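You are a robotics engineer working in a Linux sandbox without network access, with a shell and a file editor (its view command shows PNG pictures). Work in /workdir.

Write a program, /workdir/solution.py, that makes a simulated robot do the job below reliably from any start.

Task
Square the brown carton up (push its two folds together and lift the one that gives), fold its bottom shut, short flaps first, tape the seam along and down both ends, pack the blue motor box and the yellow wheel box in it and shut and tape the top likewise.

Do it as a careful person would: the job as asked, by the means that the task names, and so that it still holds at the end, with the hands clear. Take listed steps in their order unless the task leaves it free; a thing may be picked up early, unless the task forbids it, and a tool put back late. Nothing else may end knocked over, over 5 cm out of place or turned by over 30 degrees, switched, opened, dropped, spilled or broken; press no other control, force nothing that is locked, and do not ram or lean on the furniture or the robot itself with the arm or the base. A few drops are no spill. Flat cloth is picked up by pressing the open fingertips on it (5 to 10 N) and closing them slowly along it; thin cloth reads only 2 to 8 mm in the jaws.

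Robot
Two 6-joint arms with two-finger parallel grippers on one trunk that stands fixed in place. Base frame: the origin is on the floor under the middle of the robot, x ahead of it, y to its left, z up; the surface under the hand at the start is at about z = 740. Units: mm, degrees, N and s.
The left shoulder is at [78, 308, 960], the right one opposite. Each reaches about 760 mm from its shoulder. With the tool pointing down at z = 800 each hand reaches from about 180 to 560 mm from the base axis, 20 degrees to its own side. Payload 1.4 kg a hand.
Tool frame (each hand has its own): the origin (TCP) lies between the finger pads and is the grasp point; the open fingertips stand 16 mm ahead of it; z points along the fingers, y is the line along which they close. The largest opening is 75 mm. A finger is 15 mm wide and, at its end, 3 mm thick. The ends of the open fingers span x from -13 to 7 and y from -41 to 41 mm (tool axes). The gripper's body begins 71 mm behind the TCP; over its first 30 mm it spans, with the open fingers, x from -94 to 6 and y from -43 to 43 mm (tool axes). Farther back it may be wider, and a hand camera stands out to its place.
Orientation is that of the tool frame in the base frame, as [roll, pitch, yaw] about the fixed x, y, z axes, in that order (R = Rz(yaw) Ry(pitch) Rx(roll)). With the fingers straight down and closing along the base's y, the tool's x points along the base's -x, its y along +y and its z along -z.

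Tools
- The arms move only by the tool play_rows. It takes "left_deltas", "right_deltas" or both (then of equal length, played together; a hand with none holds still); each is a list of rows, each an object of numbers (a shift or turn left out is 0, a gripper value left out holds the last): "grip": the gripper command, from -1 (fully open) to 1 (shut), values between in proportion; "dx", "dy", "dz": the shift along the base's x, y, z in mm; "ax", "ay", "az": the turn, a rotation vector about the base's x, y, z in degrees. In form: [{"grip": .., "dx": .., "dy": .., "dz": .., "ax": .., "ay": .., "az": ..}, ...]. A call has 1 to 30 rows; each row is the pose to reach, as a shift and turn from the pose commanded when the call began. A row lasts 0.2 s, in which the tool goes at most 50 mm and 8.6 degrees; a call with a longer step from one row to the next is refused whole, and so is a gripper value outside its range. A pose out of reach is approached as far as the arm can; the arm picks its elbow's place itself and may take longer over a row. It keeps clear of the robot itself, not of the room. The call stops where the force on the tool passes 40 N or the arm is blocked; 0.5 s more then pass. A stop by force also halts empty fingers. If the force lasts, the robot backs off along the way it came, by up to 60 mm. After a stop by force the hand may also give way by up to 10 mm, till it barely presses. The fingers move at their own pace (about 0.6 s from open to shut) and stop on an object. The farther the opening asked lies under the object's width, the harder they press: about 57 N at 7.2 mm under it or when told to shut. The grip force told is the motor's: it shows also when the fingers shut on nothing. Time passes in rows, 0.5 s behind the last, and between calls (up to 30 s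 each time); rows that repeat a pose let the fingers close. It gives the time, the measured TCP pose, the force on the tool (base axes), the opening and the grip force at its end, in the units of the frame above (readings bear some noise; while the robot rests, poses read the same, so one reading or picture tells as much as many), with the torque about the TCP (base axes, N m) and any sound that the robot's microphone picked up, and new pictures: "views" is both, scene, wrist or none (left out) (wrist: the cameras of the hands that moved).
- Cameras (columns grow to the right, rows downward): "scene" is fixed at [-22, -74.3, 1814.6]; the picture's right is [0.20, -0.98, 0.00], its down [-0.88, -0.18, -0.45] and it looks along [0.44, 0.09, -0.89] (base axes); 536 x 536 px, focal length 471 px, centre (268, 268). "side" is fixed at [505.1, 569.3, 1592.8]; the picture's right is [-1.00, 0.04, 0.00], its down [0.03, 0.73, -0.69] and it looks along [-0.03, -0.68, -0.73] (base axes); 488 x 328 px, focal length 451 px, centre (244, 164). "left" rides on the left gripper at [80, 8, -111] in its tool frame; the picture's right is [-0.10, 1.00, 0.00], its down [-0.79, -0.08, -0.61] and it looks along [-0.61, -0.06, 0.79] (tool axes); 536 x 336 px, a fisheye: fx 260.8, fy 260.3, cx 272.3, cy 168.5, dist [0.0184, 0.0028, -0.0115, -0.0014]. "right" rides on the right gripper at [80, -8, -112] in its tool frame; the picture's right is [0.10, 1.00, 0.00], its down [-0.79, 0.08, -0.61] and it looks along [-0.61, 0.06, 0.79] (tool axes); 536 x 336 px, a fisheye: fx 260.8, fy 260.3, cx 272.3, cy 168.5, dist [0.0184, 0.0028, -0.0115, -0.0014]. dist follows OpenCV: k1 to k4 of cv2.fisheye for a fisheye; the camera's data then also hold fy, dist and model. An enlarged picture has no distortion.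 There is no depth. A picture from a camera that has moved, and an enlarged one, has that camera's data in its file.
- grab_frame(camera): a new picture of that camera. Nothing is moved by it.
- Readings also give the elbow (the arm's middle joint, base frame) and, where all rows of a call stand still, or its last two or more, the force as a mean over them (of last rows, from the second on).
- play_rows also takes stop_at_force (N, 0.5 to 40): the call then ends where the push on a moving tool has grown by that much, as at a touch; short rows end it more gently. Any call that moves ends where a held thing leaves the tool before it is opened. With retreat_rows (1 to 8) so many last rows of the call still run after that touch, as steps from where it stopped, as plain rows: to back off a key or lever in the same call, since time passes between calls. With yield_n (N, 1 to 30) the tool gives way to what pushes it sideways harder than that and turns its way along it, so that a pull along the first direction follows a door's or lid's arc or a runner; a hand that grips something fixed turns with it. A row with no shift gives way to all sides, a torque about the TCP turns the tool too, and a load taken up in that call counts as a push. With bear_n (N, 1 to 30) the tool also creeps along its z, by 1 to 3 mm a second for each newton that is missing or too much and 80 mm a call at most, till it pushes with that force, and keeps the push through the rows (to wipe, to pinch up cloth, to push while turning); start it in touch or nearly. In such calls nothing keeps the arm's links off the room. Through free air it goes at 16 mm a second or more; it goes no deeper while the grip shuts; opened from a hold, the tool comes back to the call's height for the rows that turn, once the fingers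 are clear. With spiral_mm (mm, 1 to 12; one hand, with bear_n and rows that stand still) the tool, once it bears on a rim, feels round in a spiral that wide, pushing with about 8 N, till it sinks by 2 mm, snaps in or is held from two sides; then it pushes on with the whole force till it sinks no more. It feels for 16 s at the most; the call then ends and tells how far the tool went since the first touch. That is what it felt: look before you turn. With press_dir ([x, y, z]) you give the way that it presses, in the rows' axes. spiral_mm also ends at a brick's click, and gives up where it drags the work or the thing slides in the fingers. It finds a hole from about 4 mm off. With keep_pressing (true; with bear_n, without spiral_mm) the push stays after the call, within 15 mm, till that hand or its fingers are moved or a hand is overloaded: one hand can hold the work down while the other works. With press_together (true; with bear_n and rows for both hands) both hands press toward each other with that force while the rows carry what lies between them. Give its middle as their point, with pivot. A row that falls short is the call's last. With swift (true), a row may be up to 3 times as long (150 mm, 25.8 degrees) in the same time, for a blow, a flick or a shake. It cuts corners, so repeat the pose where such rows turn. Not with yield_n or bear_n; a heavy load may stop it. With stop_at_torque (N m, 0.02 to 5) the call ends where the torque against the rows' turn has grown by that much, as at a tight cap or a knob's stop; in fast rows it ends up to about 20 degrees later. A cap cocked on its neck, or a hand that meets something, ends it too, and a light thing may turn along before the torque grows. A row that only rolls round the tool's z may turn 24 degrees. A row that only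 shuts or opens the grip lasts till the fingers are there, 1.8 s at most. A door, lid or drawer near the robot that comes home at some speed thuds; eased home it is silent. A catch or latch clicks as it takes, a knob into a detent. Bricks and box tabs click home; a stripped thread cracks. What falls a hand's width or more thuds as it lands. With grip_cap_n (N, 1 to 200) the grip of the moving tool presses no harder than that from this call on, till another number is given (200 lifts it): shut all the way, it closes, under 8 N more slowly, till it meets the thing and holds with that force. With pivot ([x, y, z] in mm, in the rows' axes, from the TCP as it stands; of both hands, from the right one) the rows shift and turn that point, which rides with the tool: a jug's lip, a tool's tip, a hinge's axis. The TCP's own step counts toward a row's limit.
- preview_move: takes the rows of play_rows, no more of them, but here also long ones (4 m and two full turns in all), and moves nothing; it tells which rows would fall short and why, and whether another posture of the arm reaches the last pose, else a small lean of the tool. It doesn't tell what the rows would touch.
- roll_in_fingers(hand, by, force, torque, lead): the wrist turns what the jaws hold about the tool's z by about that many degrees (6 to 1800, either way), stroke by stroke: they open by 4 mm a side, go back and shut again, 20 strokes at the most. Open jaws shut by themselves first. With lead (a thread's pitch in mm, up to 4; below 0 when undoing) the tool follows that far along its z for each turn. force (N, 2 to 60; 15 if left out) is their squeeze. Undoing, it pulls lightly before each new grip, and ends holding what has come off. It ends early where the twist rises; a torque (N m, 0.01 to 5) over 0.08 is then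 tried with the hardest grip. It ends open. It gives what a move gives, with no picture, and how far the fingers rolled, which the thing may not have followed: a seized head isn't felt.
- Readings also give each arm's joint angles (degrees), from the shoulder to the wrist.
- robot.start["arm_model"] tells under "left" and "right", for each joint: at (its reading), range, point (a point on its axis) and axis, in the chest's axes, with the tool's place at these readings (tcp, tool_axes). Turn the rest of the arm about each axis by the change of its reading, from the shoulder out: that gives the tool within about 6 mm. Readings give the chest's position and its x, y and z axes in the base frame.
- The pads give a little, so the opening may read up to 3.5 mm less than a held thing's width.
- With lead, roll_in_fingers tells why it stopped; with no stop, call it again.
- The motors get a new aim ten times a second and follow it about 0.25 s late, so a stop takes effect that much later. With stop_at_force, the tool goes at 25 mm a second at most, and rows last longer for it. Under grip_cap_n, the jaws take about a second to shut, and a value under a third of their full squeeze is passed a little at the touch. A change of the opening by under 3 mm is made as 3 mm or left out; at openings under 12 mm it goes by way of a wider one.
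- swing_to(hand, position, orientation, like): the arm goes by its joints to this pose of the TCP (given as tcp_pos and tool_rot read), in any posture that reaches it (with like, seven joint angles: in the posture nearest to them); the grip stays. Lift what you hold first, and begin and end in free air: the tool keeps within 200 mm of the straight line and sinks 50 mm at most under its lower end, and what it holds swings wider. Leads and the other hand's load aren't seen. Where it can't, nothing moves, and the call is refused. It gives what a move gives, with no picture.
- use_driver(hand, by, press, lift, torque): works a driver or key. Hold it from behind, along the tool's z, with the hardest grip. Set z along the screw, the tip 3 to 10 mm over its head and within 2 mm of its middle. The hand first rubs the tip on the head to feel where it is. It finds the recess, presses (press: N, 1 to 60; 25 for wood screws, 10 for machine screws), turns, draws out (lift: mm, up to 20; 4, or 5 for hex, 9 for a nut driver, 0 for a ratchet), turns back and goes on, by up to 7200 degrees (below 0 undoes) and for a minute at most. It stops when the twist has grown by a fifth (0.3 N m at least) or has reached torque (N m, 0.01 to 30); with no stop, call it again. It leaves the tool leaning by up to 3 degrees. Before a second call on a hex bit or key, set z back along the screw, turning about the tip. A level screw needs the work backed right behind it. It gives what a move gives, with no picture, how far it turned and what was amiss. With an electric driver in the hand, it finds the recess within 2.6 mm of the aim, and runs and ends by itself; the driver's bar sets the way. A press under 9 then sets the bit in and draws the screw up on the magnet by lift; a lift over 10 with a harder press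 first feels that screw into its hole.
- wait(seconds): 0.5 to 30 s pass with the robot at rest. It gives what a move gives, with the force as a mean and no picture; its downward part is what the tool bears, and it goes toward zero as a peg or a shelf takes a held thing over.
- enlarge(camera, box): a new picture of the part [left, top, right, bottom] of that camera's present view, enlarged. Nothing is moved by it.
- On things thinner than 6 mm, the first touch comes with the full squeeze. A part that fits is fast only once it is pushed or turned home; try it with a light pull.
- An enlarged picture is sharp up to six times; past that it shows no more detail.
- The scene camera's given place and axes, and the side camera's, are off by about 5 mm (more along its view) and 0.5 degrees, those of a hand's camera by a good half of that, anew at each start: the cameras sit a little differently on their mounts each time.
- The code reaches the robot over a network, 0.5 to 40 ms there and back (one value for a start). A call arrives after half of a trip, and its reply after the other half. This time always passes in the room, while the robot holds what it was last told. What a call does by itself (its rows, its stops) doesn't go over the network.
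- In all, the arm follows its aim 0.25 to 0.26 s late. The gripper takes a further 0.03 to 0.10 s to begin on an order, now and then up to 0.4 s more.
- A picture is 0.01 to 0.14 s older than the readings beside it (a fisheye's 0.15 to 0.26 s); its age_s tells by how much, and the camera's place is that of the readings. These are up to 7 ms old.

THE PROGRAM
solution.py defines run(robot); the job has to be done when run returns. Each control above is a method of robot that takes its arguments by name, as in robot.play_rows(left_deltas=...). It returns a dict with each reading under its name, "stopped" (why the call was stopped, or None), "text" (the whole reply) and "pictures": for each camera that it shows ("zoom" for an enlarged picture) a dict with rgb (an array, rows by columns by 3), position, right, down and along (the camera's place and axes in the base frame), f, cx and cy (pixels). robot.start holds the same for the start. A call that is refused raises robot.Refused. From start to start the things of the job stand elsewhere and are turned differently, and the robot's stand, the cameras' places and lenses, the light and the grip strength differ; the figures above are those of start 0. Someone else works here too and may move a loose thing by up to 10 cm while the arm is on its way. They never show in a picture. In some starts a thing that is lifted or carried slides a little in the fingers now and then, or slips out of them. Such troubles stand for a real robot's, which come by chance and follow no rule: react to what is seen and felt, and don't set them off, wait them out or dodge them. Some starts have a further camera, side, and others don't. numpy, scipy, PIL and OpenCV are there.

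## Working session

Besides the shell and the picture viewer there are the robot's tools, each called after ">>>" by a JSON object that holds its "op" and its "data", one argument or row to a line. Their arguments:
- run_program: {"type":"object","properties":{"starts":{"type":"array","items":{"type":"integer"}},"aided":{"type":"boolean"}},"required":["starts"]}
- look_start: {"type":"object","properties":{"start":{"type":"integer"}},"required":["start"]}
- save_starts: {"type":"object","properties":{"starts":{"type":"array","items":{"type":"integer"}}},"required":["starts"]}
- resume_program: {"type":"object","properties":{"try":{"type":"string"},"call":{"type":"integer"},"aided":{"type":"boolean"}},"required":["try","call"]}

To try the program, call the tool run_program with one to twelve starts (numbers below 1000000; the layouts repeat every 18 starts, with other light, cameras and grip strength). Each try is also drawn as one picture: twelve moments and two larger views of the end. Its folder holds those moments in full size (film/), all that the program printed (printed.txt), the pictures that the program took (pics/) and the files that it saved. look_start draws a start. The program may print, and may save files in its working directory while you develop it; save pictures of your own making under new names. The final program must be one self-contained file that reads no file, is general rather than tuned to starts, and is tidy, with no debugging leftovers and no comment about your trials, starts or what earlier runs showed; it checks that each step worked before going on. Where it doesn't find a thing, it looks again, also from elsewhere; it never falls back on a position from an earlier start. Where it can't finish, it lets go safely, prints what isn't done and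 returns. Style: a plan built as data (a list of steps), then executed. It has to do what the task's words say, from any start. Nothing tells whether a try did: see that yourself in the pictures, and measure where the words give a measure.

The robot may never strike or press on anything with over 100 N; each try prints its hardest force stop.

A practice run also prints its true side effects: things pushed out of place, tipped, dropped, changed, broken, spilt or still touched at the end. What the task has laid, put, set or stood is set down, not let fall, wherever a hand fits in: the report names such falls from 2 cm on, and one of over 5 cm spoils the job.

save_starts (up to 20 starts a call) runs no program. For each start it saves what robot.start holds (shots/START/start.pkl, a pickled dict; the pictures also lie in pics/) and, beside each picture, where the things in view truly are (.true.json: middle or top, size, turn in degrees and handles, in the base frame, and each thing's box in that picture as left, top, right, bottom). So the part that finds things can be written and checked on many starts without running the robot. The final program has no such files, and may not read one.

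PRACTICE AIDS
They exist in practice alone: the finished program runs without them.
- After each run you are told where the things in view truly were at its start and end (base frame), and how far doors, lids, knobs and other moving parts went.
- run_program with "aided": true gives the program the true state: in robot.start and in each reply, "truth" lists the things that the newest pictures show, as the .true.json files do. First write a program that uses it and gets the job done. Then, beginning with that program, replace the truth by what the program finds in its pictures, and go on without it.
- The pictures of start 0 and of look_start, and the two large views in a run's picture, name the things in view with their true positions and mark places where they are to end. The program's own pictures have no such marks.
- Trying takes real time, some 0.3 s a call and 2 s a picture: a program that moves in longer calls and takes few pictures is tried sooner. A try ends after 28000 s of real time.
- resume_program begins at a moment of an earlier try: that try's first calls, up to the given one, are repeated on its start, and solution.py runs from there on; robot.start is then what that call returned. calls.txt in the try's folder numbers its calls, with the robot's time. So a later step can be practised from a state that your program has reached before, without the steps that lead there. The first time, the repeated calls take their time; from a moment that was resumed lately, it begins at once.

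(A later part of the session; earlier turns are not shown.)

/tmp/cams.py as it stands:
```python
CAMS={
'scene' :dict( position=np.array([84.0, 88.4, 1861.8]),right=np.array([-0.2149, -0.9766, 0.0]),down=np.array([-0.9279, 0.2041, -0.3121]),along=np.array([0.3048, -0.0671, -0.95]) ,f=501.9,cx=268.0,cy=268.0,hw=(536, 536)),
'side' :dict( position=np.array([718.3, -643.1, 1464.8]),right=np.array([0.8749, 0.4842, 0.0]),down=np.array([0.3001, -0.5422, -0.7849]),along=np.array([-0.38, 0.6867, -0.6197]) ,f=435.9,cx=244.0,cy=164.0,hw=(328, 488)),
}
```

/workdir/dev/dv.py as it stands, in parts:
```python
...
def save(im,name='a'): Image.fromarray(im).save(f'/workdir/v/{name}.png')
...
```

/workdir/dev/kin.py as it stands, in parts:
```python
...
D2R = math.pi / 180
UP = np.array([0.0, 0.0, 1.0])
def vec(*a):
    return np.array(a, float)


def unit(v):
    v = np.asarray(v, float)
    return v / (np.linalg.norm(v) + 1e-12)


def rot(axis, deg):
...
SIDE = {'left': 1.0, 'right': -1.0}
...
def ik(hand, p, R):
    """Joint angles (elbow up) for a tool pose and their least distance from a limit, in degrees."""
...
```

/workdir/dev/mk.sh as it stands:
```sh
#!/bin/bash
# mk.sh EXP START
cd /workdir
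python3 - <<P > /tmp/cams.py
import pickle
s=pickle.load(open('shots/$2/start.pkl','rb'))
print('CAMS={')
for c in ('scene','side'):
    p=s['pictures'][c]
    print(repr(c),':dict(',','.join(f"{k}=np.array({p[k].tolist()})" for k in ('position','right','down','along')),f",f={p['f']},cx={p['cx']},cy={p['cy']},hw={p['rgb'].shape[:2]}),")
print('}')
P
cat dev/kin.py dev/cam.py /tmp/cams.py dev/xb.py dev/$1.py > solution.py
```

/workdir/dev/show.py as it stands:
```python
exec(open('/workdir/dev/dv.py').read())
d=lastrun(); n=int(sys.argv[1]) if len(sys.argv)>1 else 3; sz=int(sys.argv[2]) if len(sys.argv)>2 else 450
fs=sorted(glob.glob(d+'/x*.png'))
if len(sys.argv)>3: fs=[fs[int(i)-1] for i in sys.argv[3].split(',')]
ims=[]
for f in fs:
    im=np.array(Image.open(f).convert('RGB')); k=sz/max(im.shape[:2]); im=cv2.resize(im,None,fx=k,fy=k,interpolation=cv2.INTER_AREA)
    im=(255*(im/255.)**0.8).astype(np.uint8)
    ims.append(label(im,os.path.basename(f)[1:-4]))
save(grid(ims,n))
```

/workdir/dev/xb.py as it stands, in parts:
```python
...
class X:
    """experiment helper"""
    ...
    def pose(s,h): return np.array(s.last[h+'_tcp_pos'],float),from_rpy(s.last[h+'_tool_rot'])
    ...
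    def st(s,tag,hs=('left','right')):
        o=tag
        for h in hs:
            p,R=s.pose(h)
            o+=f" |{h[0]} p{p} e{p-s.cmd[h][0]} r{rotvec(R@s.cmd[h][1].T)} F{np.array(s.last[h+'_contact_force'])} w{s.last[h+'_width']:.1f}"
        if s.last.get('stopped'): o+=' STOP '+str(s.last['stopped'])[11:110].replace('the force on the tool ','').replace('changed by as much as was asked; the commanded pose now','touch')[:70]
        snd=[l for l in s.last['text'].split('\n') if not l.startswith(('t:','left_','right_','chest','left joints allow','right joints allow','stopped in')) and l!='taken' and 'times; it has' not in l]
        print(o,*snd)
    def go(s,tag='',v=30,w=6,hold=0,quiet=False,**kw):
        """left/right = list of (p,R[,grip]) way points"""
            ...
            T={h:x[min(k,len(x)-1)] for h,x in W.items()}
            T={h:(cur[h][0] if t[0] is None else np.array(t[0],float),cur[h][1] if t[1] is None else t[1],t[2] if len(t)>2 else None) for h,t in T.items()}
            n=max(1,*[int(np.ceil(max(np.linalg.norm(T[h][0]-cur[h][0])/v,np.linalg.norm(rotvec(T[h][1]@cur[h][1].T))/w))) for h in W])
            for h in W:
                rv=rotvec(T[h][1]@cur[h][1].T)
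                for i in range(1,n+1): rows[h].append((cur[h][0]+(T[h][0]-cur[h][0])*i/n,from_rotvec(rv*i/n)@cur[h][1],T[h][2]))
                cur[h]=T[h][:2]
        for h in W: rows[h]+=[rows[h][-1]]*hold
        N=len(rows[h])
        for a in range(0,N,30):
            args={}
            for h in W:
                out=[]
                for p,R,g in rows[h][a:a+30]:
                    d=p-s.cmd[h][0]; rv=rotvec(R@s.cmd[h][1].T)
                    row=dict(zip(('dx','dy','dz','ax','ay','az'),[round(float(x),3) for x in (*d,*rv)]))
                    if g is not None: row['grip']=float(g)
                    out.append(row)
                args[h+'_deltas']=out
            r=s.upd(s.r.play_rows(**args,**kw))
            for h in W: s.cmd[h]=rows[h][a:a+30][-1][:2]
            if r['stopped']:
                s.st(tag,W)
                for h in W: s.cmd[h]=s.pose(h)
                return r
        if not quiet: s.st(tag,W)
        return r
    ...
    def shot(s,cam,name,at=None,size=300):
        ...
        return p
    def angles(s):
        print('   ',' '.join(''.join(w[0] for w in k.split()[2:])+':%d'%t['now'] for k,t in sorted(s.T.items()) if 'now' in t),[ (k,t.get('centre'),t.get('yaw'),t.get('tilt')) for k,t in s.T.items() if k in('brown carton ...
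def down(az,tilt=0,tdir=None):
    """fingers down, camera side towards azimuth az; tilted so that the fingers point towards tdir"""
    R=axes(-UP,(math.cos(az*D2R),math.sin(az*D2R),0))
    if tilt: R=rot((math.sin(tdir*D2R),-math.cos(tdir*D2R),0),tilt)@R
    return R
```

>>> {"op": "run_program", "data": {
  "starts": [9],
  "aided": true
}}

```text
start 9: the program ran to its end; ended at 58 s after 33 calls; force stops 0; side effects: none; picture: runs/007_start9/film.png
truly, at the start (base frame, mm): blue motor box middle [545.0, 365.0, 764.0], turned -132.0 degrees; brown carton inside top [385.0, 85.0, 828.0], turned -90.0 degrees; yellow wheel box middle [311.0, 380.0, 760.0], turned 75.0 degrees; red tape gun middle [454.0, -346.0, 769.0], turned 10.0 degrees; brown carton right bottom flap middle [340.0, -120.0, 745.0], turned to -0.0 degrees (shut 90.0, open 0.0); brown carton right wall middle [430.0, -120.0, 745.0], turned to 2.0 degrees (shut 90.0, open 0.0); brown carton back bottom flap middle [336.0, -85.0, 752.0], turned to 0.0 degrees (shut 90.0, open 0.0); brown carton back wall middle [430.0, -85.0, 752.0], turned to 178.0 degrees (shut 90.0, open 0.0); brown carton right top flap middle [520.0, -120.0, 745.0], turned to -0.0 degrees (shut 90.0, open 0.0); brown carton back top flap middle [524.0, -85.0, 752.0], turned to 0.0 degrees (shut 90.0, open 0.0)
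truly, at the end (base frame, mm): brown carton middle [421.0, 86.0, 742.0], turned -94.0 degrees; blue motor box middle [545.0, 365.0, 764.0], turned -132.0 degrees; brown carton inside top [377.0, 89.0, 829.0], turned -94.0 degrees; yellow wheel box middle [311.0, 380.0, 760.0], turned 75.0 degrees; brown carton right wall middle [406.0, -119.0, 745.0], turned to 2.0 degrees (shut 90.0, open 0.0); brown carton right top flap middle [496.0, -125.0, 745.0], turned to -0.1 degrees (shut 90.0, open 0.0); brown carton back wall middle [409.0, -84.0, 752.0], turned to 178.0 degrees (shut 90.0, open 0.0); brown carton back top flap middle [502.0, -90.0, 751.0], turned to 0.5 degrees (shut 90.0, open 0.0); red tape gun middle [454.0, -346.0, 769.0], turned 10.0 degrees; brown carton right bottom flap middle [316.0, -112.0, 745.0], turned to -0.2 degrees (shut 90.0, open 0.0); brown carton back bottom flap middle [315.0, -77.0, 751.0], turned to 0.6 degrees (shut 90.0, open 0.0); brown carton front top flap middle [515.0, 79.0, 742.0], turned to -0.1 degrees (shut 90.0, open 0.0); brown carton left wall middle [424.0, 121.0, 749.0], turned to 2.0 degrees (shut 90.0, open 0.0); leaflet middle [729.0, 0.0, 873.0], turned -90.0 degrees; brown carton front bottom flap middle [327.0, 93.0, 742.0], turned to -0.1 degrees (shut 90.0, open 0.0); brown carton left bottom flap middle [334.0, 127.0, 749.0], turned to 0.3 degrees (shut 90.0, open 0.0)
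truly, parts that move: brown carton right bottom flap turns from 90 (shut) to 0 (open) degrees: -0 at the start, -0.2 to -0 on the way, -0.2 at the end; brown carton right wall turns from 90 (shut) to 0 (open) degrees: 2 at the start, 2 to 2 on the way, 2 at the end; brown carton back bottom flap turns from 90 (shut) to 0 (open) degrees: 0 at the start, 0 to 0.6 on the way, 0.6 at the end; brown carton back wall turns from 90 (shut) to 0 (open) degrees: 178 at the start, 178 to 178 on the way, 178 at the end; brown carton right top flap turns from 90 (shut) to 0 (open) degrees: -0 at the start, -0.1 to -0 on the way, -0.1 at the end; brown carton back top flap turns from 90 (shut) to 0 (open) degrees: 0 at the start, 0 to 0.5 on the way, 0.5 at the end; brown carton left wall turns from 90 (shut) to 0 (open) degrees: 2 at the start, 2 to 2 on the way, 2 at the end; brown carton left bottom flap turns from 90 (shut) to 0 (open) degrees: 0 at the start, 0 to 0.3 on the way, 0.3 at the end
[ 8.3 -0.1 -1.6] F[ 2.8 15.2 13.3] w0.0 |r p[ 425.4 -197.2  776.6] e[ -4.6 -47.2  -6.4] r[-12.3   0.3   2.2] F[  2.6 -18.    0.4] w0.0
    bbf:0 btf:0 bw:178 fbf:0 ftf:0 lbf:0 ltf:0 lw:2 rbf:0 rtf:0 rw:2 []
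push |l p[427.5 206.8 755.5] e[-2.5 36.8 -1.5] r[ 9.7 -0.2 -1.9] F[ 0.9 16.1 14.2] w0.0 |r p[ 422.8 -195.6  782.8] e[ -7.2 -55.6  -6.2] r[-14.8   0.5   2.2] F[ -0.3 -20.6   0. ] w0.0
    bbf:0 btf:0 bw:178 fbf:0 ftf:0 lbf:0 ltf:0 lw:2 rbf:0 rtf:0 rw:2 []
arc90 |r p[ 400.2 -179.8  906.3] e[ -29.8 -134.8   10.3] r[-31.1   4.9   6.5] F[ 3.2  1.5 -0.1] w0.0 STOP row 3 (right hand): the arm was blocked (hand on something outside); t stops so far: 1
    bbf:0 btf:0 bw:178 fbf:0 ftf:0 lbf:0 ltf:0 lw:2 rbf:0 rtf:0 rw:2 []
top |l p[425.6 229.1 976.6] e[ -4.4 129.1  52.6] r[ 9.8  0.3 -2.2] F[-4.2  2.2 -2. ] w0.0 left hand out of reach, approached as far as the arm can: row 14 (row 14: joint 4 at its end (1 is at the shoulder); short by 10.0 mm and 0.0 degrees) stops so far: 1
    bbf:0 btf:0 bw:178 fbf:0 ftf:0 lbf:0 ltf:0 lw:2 rbf:0 rtf:0 rw:2 [('brown carton', [421.0, 86.0, 742.0], -94.0, 0)]
arc105 |l p[425.8 269.  970.1] e[ -4.2 125.   51.9] r[ 9.7  0.1 -1.9] F[ 4.8 -0.8  1.4] w0.0 stops so far: 1
    bbf:0 btf:0 bw:178 fbf:0 ftf:0 lbf:0 ltf:0 lw:2 rbf:0 rtf:0 rw:2 [('brown carton', [421.0, 86.0, 742.0], -94.0, 0)]
arc120 |l p[424.8 311.5 952.5] e[ -5.2 126.5  51.3] r[ 9.7  0.1 -1.9] F[ 5.2 -0.2  1.6] w0.0 stops so far: 1
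    bbf:0 btf:0 bw:178 fbf:0 ftf:0 lbf:0 ltf:0 lw:2 rbf:0 rtf:0 rw:2 [('brown carton', [421.0, 86.0, 742.0], -94.0, 0)]
arc135 |l p[426.  346.7 926.9] e[ -4.  126.5  52.7] r[ 9.8 -0.2 -1.9] F[0.9 0.1 1.7] w0.0 stops so far: 1
    bbf:0 btf:0 bw:178 fbf:0 ftf:0 lbf:0 ltf:0 lw:2 rbf:0 rtf:0 rw:2 [('brown carton', [421.0, 86.0, 742.0], -94.0, 0)]
arc150 |l p[425.7 372.5 892.6] e[ -4.3 125.3  53.6] r[ 9.9 -0.1 -1.8] F[ 0.3 -0.4  0.4] w0.0 stops so far: 1
    bbf:0 btf:0 bw:178 fbf:0 ftf:0 lbf:0 ltf:0 lw:2 rbf:0 rtf:0 rw:2 [('brown carton', [421.0, 86.0, 742.0], -94.0, 0)]
up |l p[426.4 374.  999.8] e[ -3.6 127.   -0.2] r[ 9.9 -0.1 -1.9] F[-3.8 -0.3 -2. ] w0.0 left hand out of reach, approached as far as the arm can: row 15 (row 15: joint 4 at its end (1 is at the shoulder); short by 8.0 mm and 0.0 degrees) stops so far: 1
    bbf:0 btf:0 bw:178 fbf:0 ftf:0 lbf:0 lw:2 rbf:0 rtf:0 rw:2 [('brown carton', [421.0, 86.0, 742.0], -94.0, 0)]
    bbf:0 btf:0 bw:178 fbf:0 ftf:0 lbf:0 lw:2 rbf:0 rtf:0 rw:2 [('brown carton', [421.0, 86.0, 742.0], -94.0, 0)]
```

```bash
cd /workdir; python3 dev/show.py 4 380 6,7,8,9,10,11,12,13; python3 -c "
exec(open('/workdir/dev/dv.py').read())
a=np.array(Image.open('v/a.png'));b=np.array(Image.open('v/b.png'));w=max(a.shape[1],b.shape[1])
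save(np.vstack([np.pad(i,((0,0),(0,w-i.shape[1]),(0,0))) for i in (b,a)]))"
```

```text
(no output)
```

View /workdir/v/a.png

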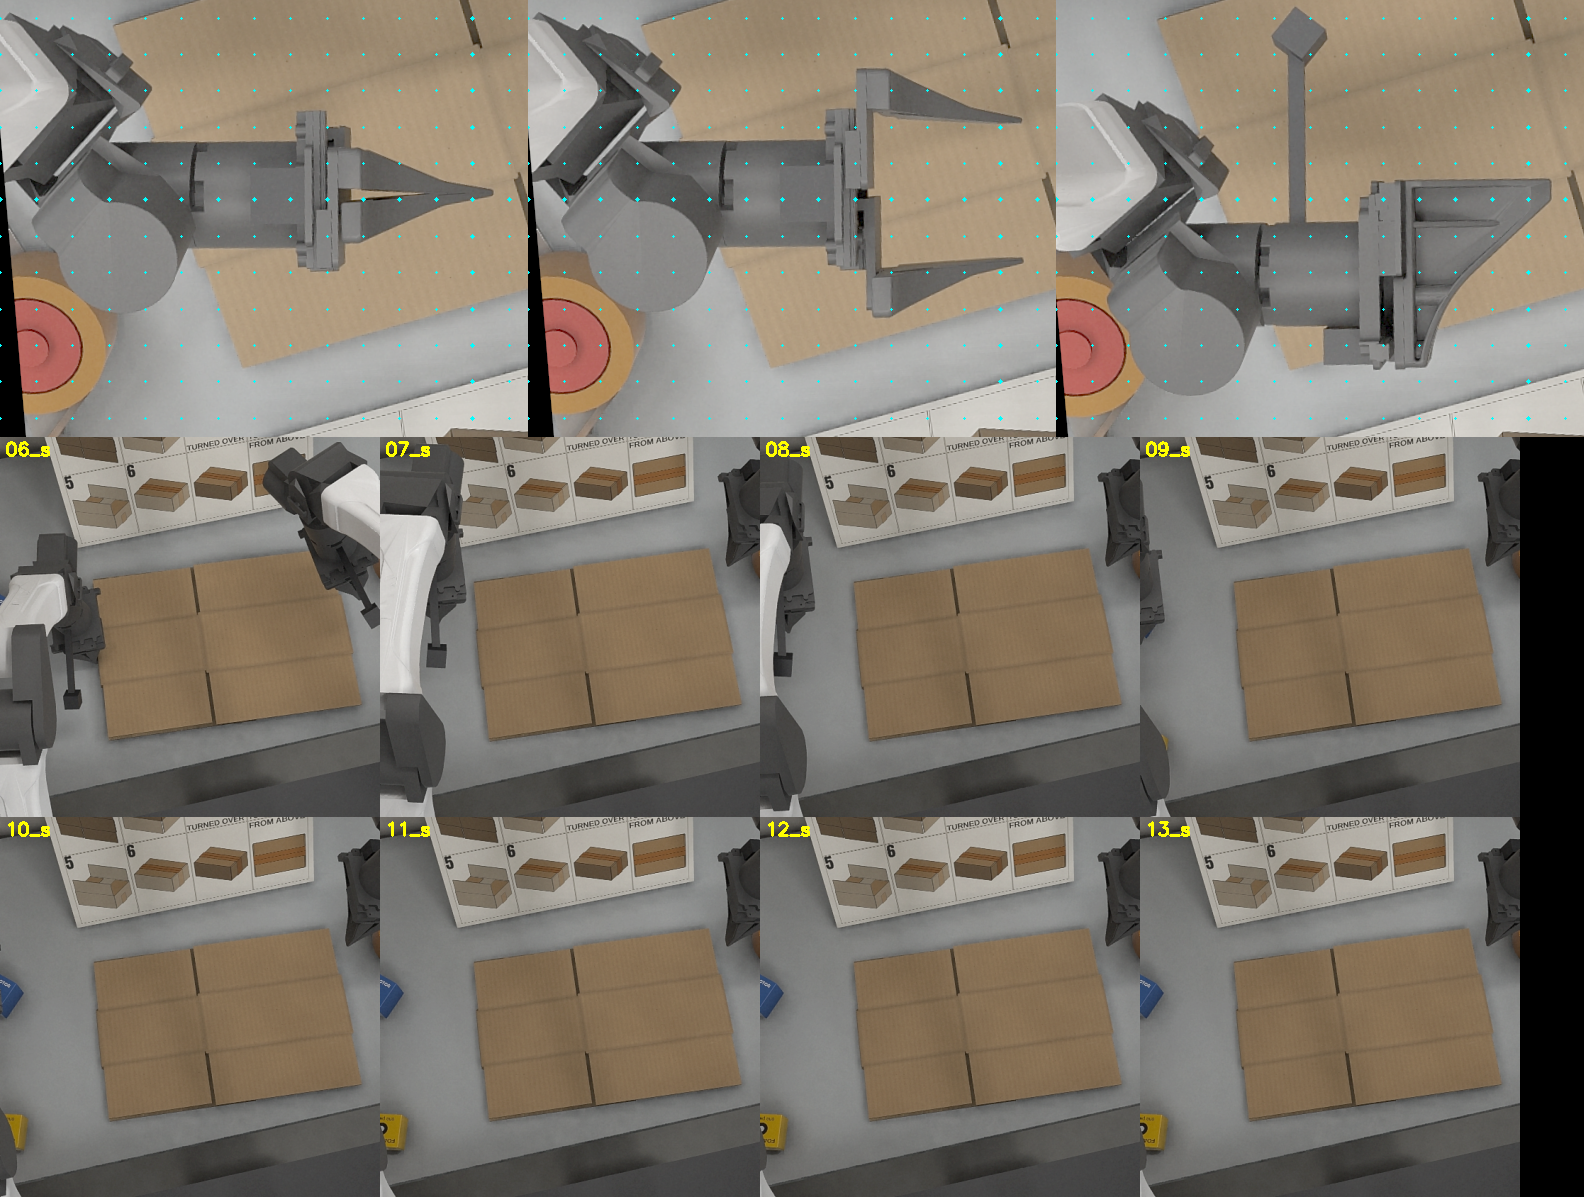

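```bash
cd /workdir
python3 - <<'E'
s=open('/workdir/dev/xb.py').read()
s=s.replace("""            if r['stopped']:
                s.st(tag,W)
                for h in W: s.cmd[h]=s.pose(h)
                return r""","""            if r['stopped'] or 'out of reach' in r['text']:
                if not (quiet and 'as was asked' in str(r['stopped'])): s.st(tag,W)
                for h in (SIDE if 'measured one' in r['text'] else W): s.cmd[h]=s.pose(h)
                return r""")
s=s.replace("""            for h in W: s.cmd[h]=rows""","""            for h in W: s.cmd[h]=rows""")
s=s.replace("""        N=len(rows[h])
""","""        N=len(rows[h])
        for h in W:
            m=min(((ik(h,p,R)[1],i) for i,(p,R,g) in enumerate(rows[h])))
            if m[0]<0: print('  IK!',tag,h,m,ik(h,*rows[h][m[1]][:2])[0])
""")
s=s.replace("""def down(""","""def tipat(p,R): return np.array(p,float)-R@vec(0,0,16),R
def down(""")
s=s.replace("""    def angles(s):""","""    def ang(s,k='wall'):
        for n,t in s.T.items():
            if k=='wall' and n.endswith((' left wall',' right wall')): return t['now']
            if k=='wall' and n.endswith('back wall'): return 180-t['now']
            if n.endswith(k): return t['now']
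    def angles(s):""")
open('/workdir/dev/xb.py','w').write(s)
E
cat > dev/e3.py <<'E'
def run(robot):
    x=X(robot)
    def look(): x.shot('scene','s',at=(430,50,800),size=600); x.angles()
    x.go('a',left=((430,240,900),down(180),1),right=((430,-225,900),down(180),1),quiet=True)
    for tl,tr in ((45,0),(45,15),(55,0),(30,0)):
        RL=down(180,tl,-90); RR=down(180,tr,90)
        x.go('b',left=tipat((430,225,775),RL),right=tipat((430,-220,775),RR),quiet=True)
        x.go('t',left=tipat((430,225,720),RL),stop_at_force=6,v=5,quiet=True)
        x.go('t',right=tipat((430,-220,720),RR),stop_at_force=6,v=5,quiet=True)
        pl,pr=x.pose('left')[0],x.pose('right')[0]
        print('VAR',tl,tr,pl,pr)
        x.go('in',left=(pl+(0,-25,0),RL),right=(pr+(0,25,1),RR),v=5,quiet=True)
        for k in range(1,5):
            x.go('push',left=(pl+(0,-25-4*k,0),RL),right=(pr+(0,25+8*k,1+5*k),RR),v=4,quiet=k<4)
            x.shot('right','r')
            print('  ',k,x.ang(),x.pose('left')[0],x.pose('right')[0],x.last['right_contact_force'])
            if x.ang()>8: break
        if x.ang()>8: break
        x.go('out',right=[(pr+(0,20,1),RR),(pr,RR)],left=(pl,RL),quiet=True,v=8)
    x.shot('left','l')
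    for a in (40,60,80,90):
        x.go('arc%d'%a,right=((430,-45-150*math.cos(a*D2R),756+140*math.sin(a*D2R)),down(180,20,90)),v=8)
    look()
E
dev/mk.sh e3 9
```

```text
(no output)
```

>>> {"op": "run_program", "data": {
  "starts": [9],
  "aided": true
}}

```text
start 9: the program ran to its end; ended at 25 s after 19 calls; force stops 0; side effects: carton right is still touched; carton left is still touched; picture: runs/008_start9/film.png
truly, at the start (base frame, mm): blue motor box middle [545.0, 365.0, 764.0], turned -132.0 degrees; brown carton inside top [385.0, 85.0, 828.0], turned -90.0 degrees; yellow wheel box middle [311.0, 380.0, 760.0], turned 75.0 degrees; red tape gun middle [454.0, -346.0, 769.0], turned 10.0 degrees; brown carton right bottom flap middle [340.0, -120.0, 745.0], turned to -0.0 degrees (shut 90.0, open 0.0); brown carton right wall middle [430.0, -120.0, 745.0], turned to 2.0 degrees (shut 90.0, open 0.0); brown carton back bottom flap middle [336.0, -85.0, 752.0], turned to 0.0 degrees (shut 90.0, open 0.0); brown carton back wall middle [430.0, -85.0, 752.0], turned to 178.0 degrees (shut 90.0, open 0.0); brown carton right top flap middle [520.0, -120.0, 745.0], turned to -0.0 degrees (shut 90.0, open 0.0); brown carton back top flap middle [524.0, -85.0, 752.0], turned to 0.0 degrees (shut 90.0, open 0.0)
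truly, at the end (base frame, mm): brown carton middle [426.0, 72.0, 744.0], turned -89.0 degrees; blue motor box middle [545.0, 365.0, 764.0], turned -132.0 degrees; brown carton inside top [381.0, 70.0, 831.0], turned -89.0 degrees; yellow wheel box middle [311.0, 380.0, 760.0], turned 75.0 degrees; brown carton right wall middle [428.0, -45.0, 830.0], turned to 93.7 degrees (shut 90.0, open 0.0); brown carton left wall middle [423.0, 199.0, 831.0], turned to 93.7 degrees (shut 90.0, open 0.0); brown carton right top flap middle [518.0, -43.0, 831.0], turned to -0.0 degrees (shut 90.0, open 0.0); brown carton right bottom flap middle [338.0, -47.0, 830.0], turned to -0.0 degrees (shut 90.0, open 0.0); brown carton left top flap middle [513.0, 200.0, 832.0], turned to 0.0 degrees (shut 90.0, open 0.0); brown carton left bottom flap middle [333.0, 197.0, 831.0], turned to 0.0 degrees (shut 90.0, open 0.0); brown carton back wall middle [425.0, 82.0, 917.0], turned to 86.3 degrees (shut 90.0, open 0.0); brown carton front top flap middle [520.0, 74.0, 745.0], turned to 0.2 degrees (shut 90.0, open 0.0); brown carton back top flap middle [519.0, 84.0, 918.0], turned to 0.0 degrees (shut 90.0, open 0.0); brown carton front bottom flap middle [332.0, 70.0, 744.0], turned to 0.1 degrees (shut 90.0, open 0.0); brown carton back bottom flap middle [332.0, 80.0, 917.0], turned to 0.0 degrees (shut 90.0, open 0.0); leaflet middle [729.0, 0.0, 873.0], turned -90.0 degrees
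truly, parts that move: brown carton right bottom flap turns from 90 (shut) to 0 (open) degrees: -0 at the start, -0 to -0 on the way, -0 at the end; brown carton right wall turns from 90 (shut) to 0 (open) degrees: 2 at the start, 2 to 93.7 on the way, 93.7 at the end; brown carton back bottom flap turns from 90 (shut) to 0 (open) degrees: 0 at the start, 0 to 0 on the way, 0 at the end; brown carton back wall turns from 90 (shut) to 0 (open) degrees: 178 at the start, 86.3 to 178 on the way, 86.3 at the end; brown carton right top flap turns from 90 (shut) to 0 (open) degrees: -0 at the start, -0 to -0 on the way, -0 at the end; brown carton back top flap turns from 90 (shut) to 0 (open) degrees: 0 at the start, 0 to 0 on the way, 0 at the end; brown carton left wall turns from 90 (shut) to 0 (open) degrees: 2 at the start, 2 to 93.7 on the way, 93.7 at the end; brown carton left bottom flap turns from 90 (shut) to 0 (open) degrees: 0 at the start, 0 to 0 on the way, 0 at the end
VAR 45 0 [428.6 234.6 757.3] [ 430.4 -220.4  755.8]
   1 2.0 [428.8 215.2 756. ] [ 428.8 -202.5  761.2] [-2.0, -5.8, -0.2]
   2 2.0 [428.4 214.9 756.1] [ 427.2 -201.6  766.5] [0.8, -8.9, -1.5]
   3 2.0 [428.2 213.8 755.7] [ 426.3 -200.2  773.1] [0.0, -11.8, -1.7]
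push |l p[425.6 207.6 755.5] e[-3.  14.  -1.8] r[ 3.6  0.8 -0. ] F[-0.6 14.8 11.2] w0.0 |r p[ 423.4 -203.9  779.6] e[ -7.  -40.5   2.8] r[-10.6   1.4   2.6] F[  1.8 -15.3   0.8] w0.0
   4 9.4 [425.6 207.6 755.5] [ 423.4 -203.9  779.6] [1.8, -15.3, 0.8]
arc40 |r p[ 424.  -185.8  841.3] e[ -6.  -25.9  -4.7] r[-7.6  0.5  1.4] F[ 4.4 -8.7  3.1] w0.0
arc60 |r p[ 423.  -156.6  874.6] e[ -7.  -36.6  -2.6] r[-9.5  0.4  1.8] F[ -2.8 -15.6  10.8] w0.0
arc80 |r p[429.2 -76.6 893.1] e[-0.8 -5.6 -0.8] r[-1.6 -0.2  0.2] F[-3.7 -2.9 -0.3] w0.0
arc90 |r p[428.9 -48.6 895.6] e[-1.1 -3.6 -0.4] r[-1.1 -0.   0.3] F[-3.5 -3.9  0.2] w0.0
    bbf:0 btf:0 bw:86 fbf:0 ftf:0 lbf:0 ltf:0 lw:93 rbf:0 rtf:0 rw:93 [('brown carton', [426.0, 72.0, 744.0], -89.0, 0)]
```

```bash
cd /workdir; cat >> dev/xb.py <<'E'
def fit(h,p,R,m=4):
    """tip pose, pitched outward as little as the joints need"""
    p=np.array(p,float); r=unit((p-vec(60,300*SIDE[h],0))*(1,1,0)); ax=np.cross(r,UP)
    for a in range(0,60,2):
        for sg in (1,-1):
            T=tipat(p,rot(ax,a*sg)@R)
            if ik(h,*T)[1]>m: return T
    print('nofit',h,p); return tipat(p,R)
E
cat > dev/e4.py <<'E'
def run(robot):
    x=X(robot,{'right':(vec(430,-45,896),down(180,20,90)),'left':(vec(428.6,193.6,757.3),down(180,45,-90))})
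    def look(): x.shot('scene','s',at=(430,80,800),size=600); x.angles()
    x.go('rel',left=((428,205,758),None)); look()
    x.go('top',left=[((430,270,780),None),fit('left',(430,290,950),down(180)),fit('left',(430,90,950),down(180)),fit('left',(430,90,913),down(180))])
    look()
    x.go('away',right=fit('right',(430,-200,950),down(180)),quiet=True); look()
    for a in (105,120,135,150):
        x.go('arc%d'%a,left=fit('left',(430,90-170*math.cos(a*D2R),742+170*math.sin(a*D2R)),down(180)),v=8); look()
    x.go('up',left=[fit('left',(430,90-170*math.cos(a*D2R),752+180*math.sin(a*D2R)),down(180)) for a in (135,120,105,90)],v=12); look()
    robot.wait(seconds=20); look()
E
dev/mk.sh e4 9
```

```text
(no output)
```

>>> {"op": "resume_program", "data": {
  "try": "008_start9",
  "call": 19,
  "aided": true
}}

```text
start 9: the program ran to its end; ended at 64 s after 18 calls; force stops 0; side effects: none; picture: runs/009_start9/film.png
truly, at the start (base frame, mm): blue motor box middle [545.0, 365.0, 764.0], turned -132.0 degrees; brown carton inside top [385.0, 85.0, 828.0], turned -90.0 degrees; yellow wheel box middle [311.0, 380.0, 760.0], turned 75.0 degrees; red tape gun middle [454.0, -346.0, 769.0], turned 10.0 degrees; brown carton right bottom flap middle [340.0, -120.0, 745.0], turned to -0.0 degrees (shut 90.0, open 0.0); brown carton right wall middle [430.0, -120.0, 745.0], turned to 2.0 degrees (shut 90.0, open 0.0); brown carton back bottom flap middle [336.0, -85.0, 752.0], turned to 0.0 degrees (shut 90.0, open 0.0); brown carton back wall middle [430.0, -85.0, 752.0], turned to 178.0 degrees (shut 90.0, open 0.0); brown carton right top flap middle [520.0, -120.0, 745.0], turned to -0.0 degrees (shut 90.0, open 0.0); brown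 carton back top flap middle [524.0, -85.0, 752.0], turned to 0.0 degrees (shut 90.0, open 0.0)
truly, at the end (base frame, mm): brown carton middle [432.0, 200.0, 742.0], turned -91.0 degrees; blue motor box middle [545.0, 366.0, 764.0], turned -132.0 degrees; brown carton inside top [388.0, 201.0, 828.0], turned -91.0 degrees; yellow wheel box middle [311.0, 380.0, 760.0], turned 75.0 degrees; brown carton back wall middle [429.0, 45.0, 815.0], turned to 155.8 degrees (shut 90.0, open 0.0); brown carton back bottom flap middle [336.0, 47.0, 815.0], turned to 0.1 degrees (shut 90.0, open 0.0); brown carton back top flap middle [523.0, 43.0, 815.0], turned to 0.3 degrees (shut 90.0, open 0.0); brown carton right wall middle [428.0, 1.0, 777.0], turned to 24.2 degrees (shut 90.0, open 0.0); brown carton right bottom flap middle [339.0, 4.0, 777.0], turned to 0.4 degrees (shut 90.0, open 0.0); brown carton right top flap middle [518.0, 0.0, 777.0], turned to 0.1 degrees (shut 90.0, open 0.0); brown carton left wall middle [433.0, 243.0, 780.0], turned to 24.2 degrees (shut 90.0, open 0.0); brown carton left bottom flap middle [343.0, 245.0, 780.0], turned to 0.1 degrees (shut 90.0, open 0.0); brown carton left top flap middle [523.0, 241.0, 781.0], turned to -0.4 degrees (shut 90.0, open 0.0); red tape gun middle [454.0, -346.0, 769.0], turned 10.0 degrees; brown carton front bottom flap middle [339.0, 202.0, 742.0], turned to 1.0 degrees (shut 90.0, open 0.0); brown carton front top flap middle [526.0, 198.0, 742.0], turned to 1.0 degrees (shut 90.0, open 0.0)
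truly, parts that move: brown carton right bottom flap turns from 90 (shut) to 0 (open) degrees: -0 at the start, -0 to 0.4 on the way, 0.4 at the end; brown carton right wall turns from 90 (shut) to 0 (open) degrees: 2 at the start, 2 to 93.7 on the way, 24.2 at the end; brown carton back bottom flap turns from 90 (shut) to 0 (open) degrees: 0 at the start, 0 to 0.1 on the way, 0.1 at the end; brown carton back wall turns from 90 (shut) to 0 (open) degrees: 178 at the start, 86.3 to 178 on the way, 155.8 at the end; brown carton right top flap turns from 90 (shut) to 0 (open) degrees: -0 at the start, -0 to 0.1 on the way, 0.1 at the end; brown carton back top flap turns from 90 (shut) to 0 (open) degrees: 0 at the start, 0 to 0.3 on the way, 0.3 at the end; brown carton left wall turns from 90 (shut) to 0 (open) degrees: 2 at the start, 2 to 93.7 on the way, 24.2 at the end; brown carton left bottom flap turns from 90 (shut) to 0 (open) degrees: 0 at the start, 0 to 0.1 on the way, 0.1 at the end
rel |l p[428.3 205.6 756.3] e[ 0.3  0.6 -1.7] r[ 1.   0.1 -0. ] F[-3.  -0.4  1.6] w0.0
    bbf:0 btf:0 bw:86 fbf:0 ftf:0 lbf:0 ltf:0 lw:93 rbf:0 rtf:0 rw:93 []
top |l p[428.   90.1 930.1] e[-2.   0.1  1.1] r[-0.1  0.  -0.1] F[ 3.5 -2.5  1.9] w0.0 heard: thud
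    bbf:0 btf:0 bw:155 fbf:1 ftf:1 lbf:0 ltf:0 lw:24 rbf:0 rtf:0 rw:24 [('brown carton', [432.0, 200.0, 742.0], -91.0, 0)]
    bbf:0 btf:0 bw:155 fbf:1 ftf:1 lbf:0 ltf:0 lw:24 rbf:0 rtf:0 rw:24 [('brown carton', [432.0, 200.0, 742.0], -91.0, 0)]
arc105 |l p[428.7 134.2 920. ] e[-1.3  0.2 -2.2] r[0.1 0.3 0.1] F[ 4.7 -2.6  0.7] w0.0
    bbf:0 btf:0 bw:155 fbf:1 ftf:1 lbf:0 ltf:0 lw:24 rbf:0 rtf:0 rw:24 [('brown carton', [432.0, 200.0, 742.0], -91.0, 0)]
arc120 |l p[429.1 174.1 903.2] e[-0.9 -0.9 -2. ] r[0.1 0.2 0.1] F[ 5.1 -1.2 -0.4] w0.0
    bbf:0 btf:0 bw:155 fbf:1 ftf:1 lbf:0 ltf:0 lw:24 rbf:0 rtf:0 rw:24 [('brown carton', [432.0, 200.0, 742.0], -91.0, 0)]
arc135 |l p[429.  209.5 878.3] e[-1.  -0.7  0.1] r[0.2 0.2 0.1] F[ 5.3 -1.1  0.5] w0.0
    bbf:0 btf:0 bw:155 fbf:1 ftf:1 lbf:0 ltf:0 lw:24 rbf:0 rtf:0 rw:24 [('brown carton', [432.0, 200.0, 742.0], -91.0, 0)]
arc150 |l p[431.2 237.6 843.7] e[1.2 0.4 0.7] r[0.2 0.  0.1] F[-0.3 -0.2  1.2] w0.0
    bbf:0 btf:0 bw:155 fbf:1 ftf:1 lbf:0 ltf:0 lw:24 rbf:0 rtf:0 rw:24 [('brown carton', [432.0, 200.0, 742.0], -91.0, 0)]
up |l p[428.4  91.8 948. ] e[-0.6  1.2  0. ] r[ 0.1  0.1 -0.2] F[-8.8  4.6 -3.1] w0.0
    bbf:0 btf:0 bw:155 fbf:1 ftf:1 lbf:0 ltf:0 lw:24 rbf:0 rtf:0 rw:24 [('brown carton', [432.0, 200.0, 742.0], -91.0, 0)]
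    bbf:0 btf:0 bw:155 fbf:1 ftf:1 lbf:0 ltf:0 lw:24 rbf:0 rtf:0 rw:24 [('brown carton', [432.0, 200.0, 742.0], -91.0, 0)]
```

```bash
cd /workdir; python3 dev/show.py 5 300
```

```text
(no output)
```

View /workdir/v/a.png

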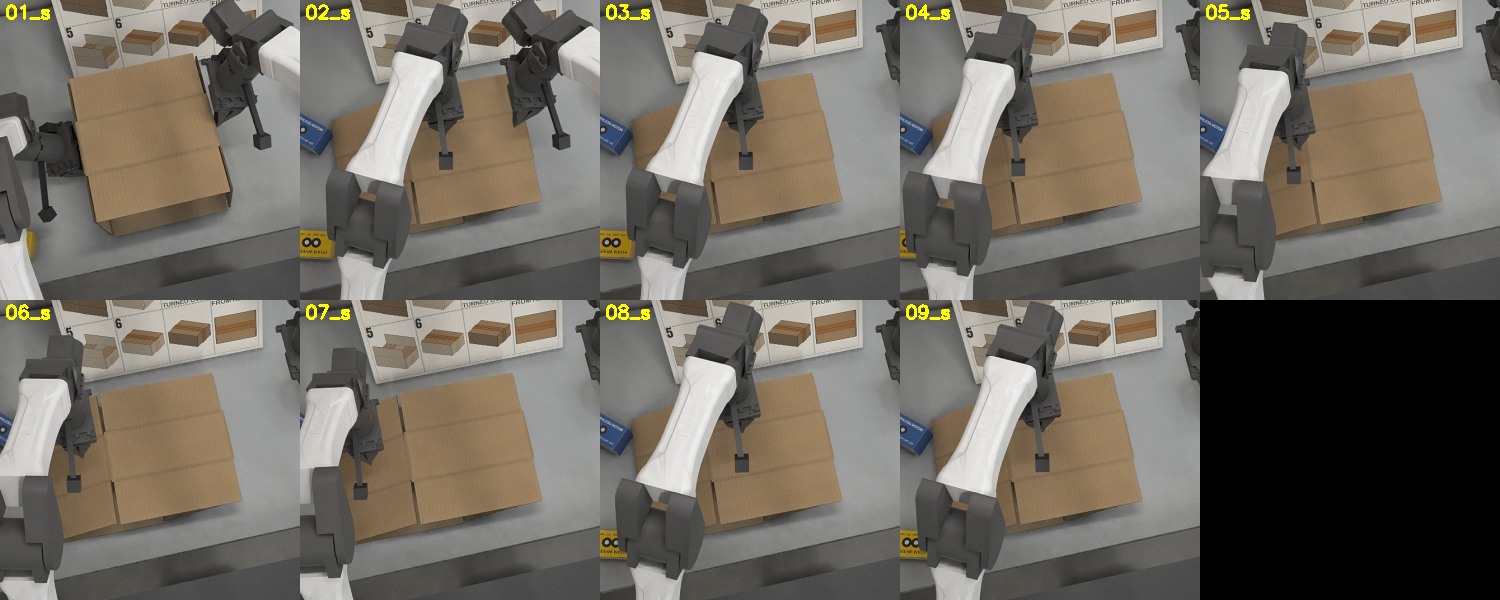

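```bash
cd /workdir
cat > dev/e3.py <<'E'
def run(robot):
    x=X(robot)
    def look(): x.shot('scene','s',at=(430,50,800),size=600); x.angles()
    x.go('a',left=((430,240,900),down(180),1),right=((430,-190,900),down(180),-1),quiet=True)
    def low(p,R): return np.array(p,float)-R@vec(0,-37.5,16),R
    for tl,tr in ((50,25),(58,25),(40,25)):
        RL=down(180,tl,-90); RR=down(180,tr,90)
        x.go('b',left=tipat((430,215,775),RL),right=low((430,-218,775),RR),quiet=True)
        x.go('t',left=tipat((430,215,720),RL),stop_at_force=6,v=5,quiet=True)
        x.go('t',right=low((430,-218,720),RR),stop_at_force=6,v=5,quiet=True)
        pl,pr=x.pose('left')[0],x.pose('right')[0]
        print('VAR',tl,tr,pl,pr)
        x.go('in',left=(pl+(0,-15,0),RL),right=(pr+(0,20,1),RR),v=5,quiet=True)
        x.shot('left','l',at=pl+RL@vec(0,0,16),size=60); x.shot('right','r')
        for k in range(1,6):
            x.go('push',left=(pl+(0,-15-2*k,0),RL),right=(pr+(0,20+8*k,1+4*k),RR),v=4,quiet=True)
            robot_pic=x.r.grab_frame(camera='right'); x.tr(robot_pic)
            print('  ',k,x.ang(),x.pose('left')[0],x.pose('right')[0],x.last['right_contact_force'])
            if x.ang()>8: break
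        if x.ang()>8: break
        x.go('out',right=[(pr+(0,20,1),RR),(pr,RR)],left=(pl,RL),quiet=True,v=8)
    else: return
    def cor(a,dy=0,dz=0): return low((430,-35-170*math.cos(a*D2R)+dy,744+170*math.sin(a*D2R)+dz),RR)
    for a in (20,40,60,80,100):
        x.go('arc%d'%a,right=cor(a,-5,-18-a/8),v=8)
    look()
    x.go('press',right=cor(100,-5,-42),v=4)
    x.go('lout',left=[(pl+(0,50,10),RL),((400,330,930),down(180))],quiet=True); look()
    for a in (120,135,145):
        x.go('arc%d'%a,right=cor(a,-5,-42),v=8); look()
    x.go('up',right=[cor(a,-5,-42+(145-a)) for a in (135,120,105,90)],v=10); look()
E
dev/mk.sh e3 9
```

```text
(no output)
```

>>> {"op": "run_program", "data": {
  "starts": [9],
  "aided": true
}}

```text
start 9: the program ran to its end; ended at 49 s after 55 calls; force stops 0; side effects: none; picture: runs/010_start9/film.png
truly, at the start (base frame, mm): blue motor box middle [545.0, 365.0, 764.0], turned -132.0 degrees; brown carton inside top [385.0, 85.0, 828.0], turned -90.0 degrees; yellow wheel box middle [311.0, 380.0, 760.0], turned 75.0 degrees; red tape gun middle [454.0, -346.0, 769.0], turned 10.0 degrees; brown carton right bottom flap middle [340.0, -120.0, 745.0], turned to -0.0 degrees (shut 90.0, open 0.0); brown carton right wall middle [430.0, -120.0, 745.0], turned to 2.0 degrees (shut 90.0, open 0.0); brown carton back bottom flap middle [336.0, -85.0, 752.0], turned to 0.0 degrees (shut 90.0, open 0.0); brown carton back wall middle [430.0, -85.0, 752.0], turned to 178.0 degrees (shut 90.0, open 0.0); brown carton right top flap middle [520.0, -120.0, 745.0], turned to -0.0 degrees (shut 90.0, open 0.0); brown carton back top flap middle [524.0, -85.0, 752.0], turned to 0.0 degrees (shut 90.0,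 open 0.0)
truly, at the end (base frame, mm): brown carton middle [431.0, 104.0, 742.0], turned -90.0 degrees; blue motor box middle [545.0, 365.0, 764.0], turned -132.0 degrees; brown carton inside top [387.0, 104.0, 828.0], turned -90.0 degrees; yellow wheel box middle [311.0, 380.0, 760.0], turned 75.0 degrees; brown carton left wall middle [431.0, 139.0, 749.0], turned to 2.0 degrees (shut 90.0, open 0.0); brown carton right wall middle [431.0, -101.0, 745.0], turned to 2.0 degrees (shut 90.0, open 0.0); brown carton left bottom flap middle [341.0, 140.0, 749.0], turned to 0.0 degrees (shut 90.0, open 0.0); brown carton left top flap middle [521.0, 139.0, 749.0], turned to 0.0 degrees (shut 90.0, open 0.0); brown carton back wall middle [431.0, -66.0, 752.0], turned to 178.0 degrees (shut 90.0, open 0.0); brown carton right bottom flap middle [341.0, -101.0, 745.0], turned to -0.0 degrees (shut 90.0, open 0.0); brown carton right top flap middle [521.0, -101.0, 745.0], turned to -0.0 degrees (shut 90.0, open 0.0); brown carton front bottom flap middle [337.0, 104.0, 742.0], turned to 0.0 degrees (shut 90.0, open 0.0); brown carton front top flap middle [525.0, 104.0, 742.0], turned to 0.0 degrees (shut 90.0, open 0.0); red tape gun middle [454.0, -346.0, 769.0], turned 10.0 degrees; brown carton back bottom flap middle [337.0, -65.0, 752.0], turned to 0.0 degrees (shut 90.0, open 0.0); brown carton back top flap middle [525.0, -66.0, 752.0], turned to 0.0 degrees (shut 90.0, open 0.0)
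truly, parts that move: brown carton right bottom flap turns from 90 (shut) to 0 (open) degrees: -0 at the start, -0 to -0 on the way, -0 at the end; brown carton right wall turns from 90 (shut) to 0 (open) degrees: 2 at the start, 2 to 2 on the way, 2 at the end; brown carton back bottom flap turns from 90 (shut) to 0 (open) degrees: 0 at the start, 0 to 0 on the way, 0 at the end; brown carton back wall turns from 90 (shut) to 0 (open) degrees: 178 at the start, 178 to 178 on the way, 178 at the end; brown carton right top flap turns from 90 (shut) to 0 (open) degrees: -0 at the start, -0 to -0 on the way, -0 at the end; brown carton back top flap turns from 90 (shut) to 0 (open) degrees: 0 at the start, 0 to 0 on the way, 0 at the end; brown carton left wall turns from 90 (shut) to 0 (open) degrees: 2 at the start, 2 to 2 on the way, 2 at the end; brown carton left bottom flap turns from 90 (shut) to 0 (open) degrees: 0 at the start, 0 to 0 on the way, 0 at the end
VAR 50 25 [428.7 226.4 756.7] [ 429.9 -192.1  770.3]
   1 2.0 [429.  212.7 756. ] [ 429.8 -174.5  770.7] [-4.8, -5.9, -0.1]
   2 2.0 [429.1 212.5 755.9] [ 429.2 -172.7  772.6] [3.9, -6.9, -2.4]
   3 2.0 [429.1 212.1 755.8] [ 428.9 -171.   775.1] [-0.3, -9.4, -1.3]
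   4 2.0 [428.9 211.6 755.6] [ 428.1 -169.1  777. ] [3.2, -12.1, -1.8]
   5 2.0 [428.8 211.3 755.7] [ 428.4 -167.4  778.9] [-1.5, -13.5, -0.4]
VAR 58 25 [431.6 228.6 781.1] [ 429.  -187.5  770.8]
   1 2.0 [430.9 212.2 779.6] [ 429.1 -161.8  774.6] [-0.2, 0.0, -1.4]
   2 2.0 [431.2 210.5 779. ] [ 427.7 -153.6  778. ] [0.3, -0.4, -1.8]
   3 2.0 [430.9 208.4 779. ] [ 429.7 -146.   782.7] [-1.1, -0.9, -1.2]
   4 2.0 [431.5 206.6 779.6] [ 431.8 -136.8  787.3] [6.4, 0.2, -2.1]
   5 2.0 [430.3 204.6 779.4] [ 429.2 -128.3  791.1] [6.0, 1.7, -1.9]
VAR 40 25 [430.7 224.5 764.9] [ 428.8 -190.8  788. ]
   1 2.0 [429.  207.  764.8] [ 429.9 -164.3  792.6] [0.4, -0.5, -0.5]
   2 2.0 [429.1 205.3 764.8] [ 429.9 -155.6  797.3] [0.1, 0.2, -1.3]
   3 2.0 [428.8 202.9 765. ] [ 430.2 -147.6  800.7] [-0.9, 0.3, -0.9]
   4 2.0 [429.4 202.1 765.1] [ 428.8 -139.5  804.9] [-0.3, -0.1, -1.1]
   5 2.0 [429.8 198.8 764.9] [ 429.7 -131.6  808.6] [-1.4, -1.5, -0.3]
```

```bash
cd /workdir; python3 dev/show.py 4 380
```

```text
(no output)
```

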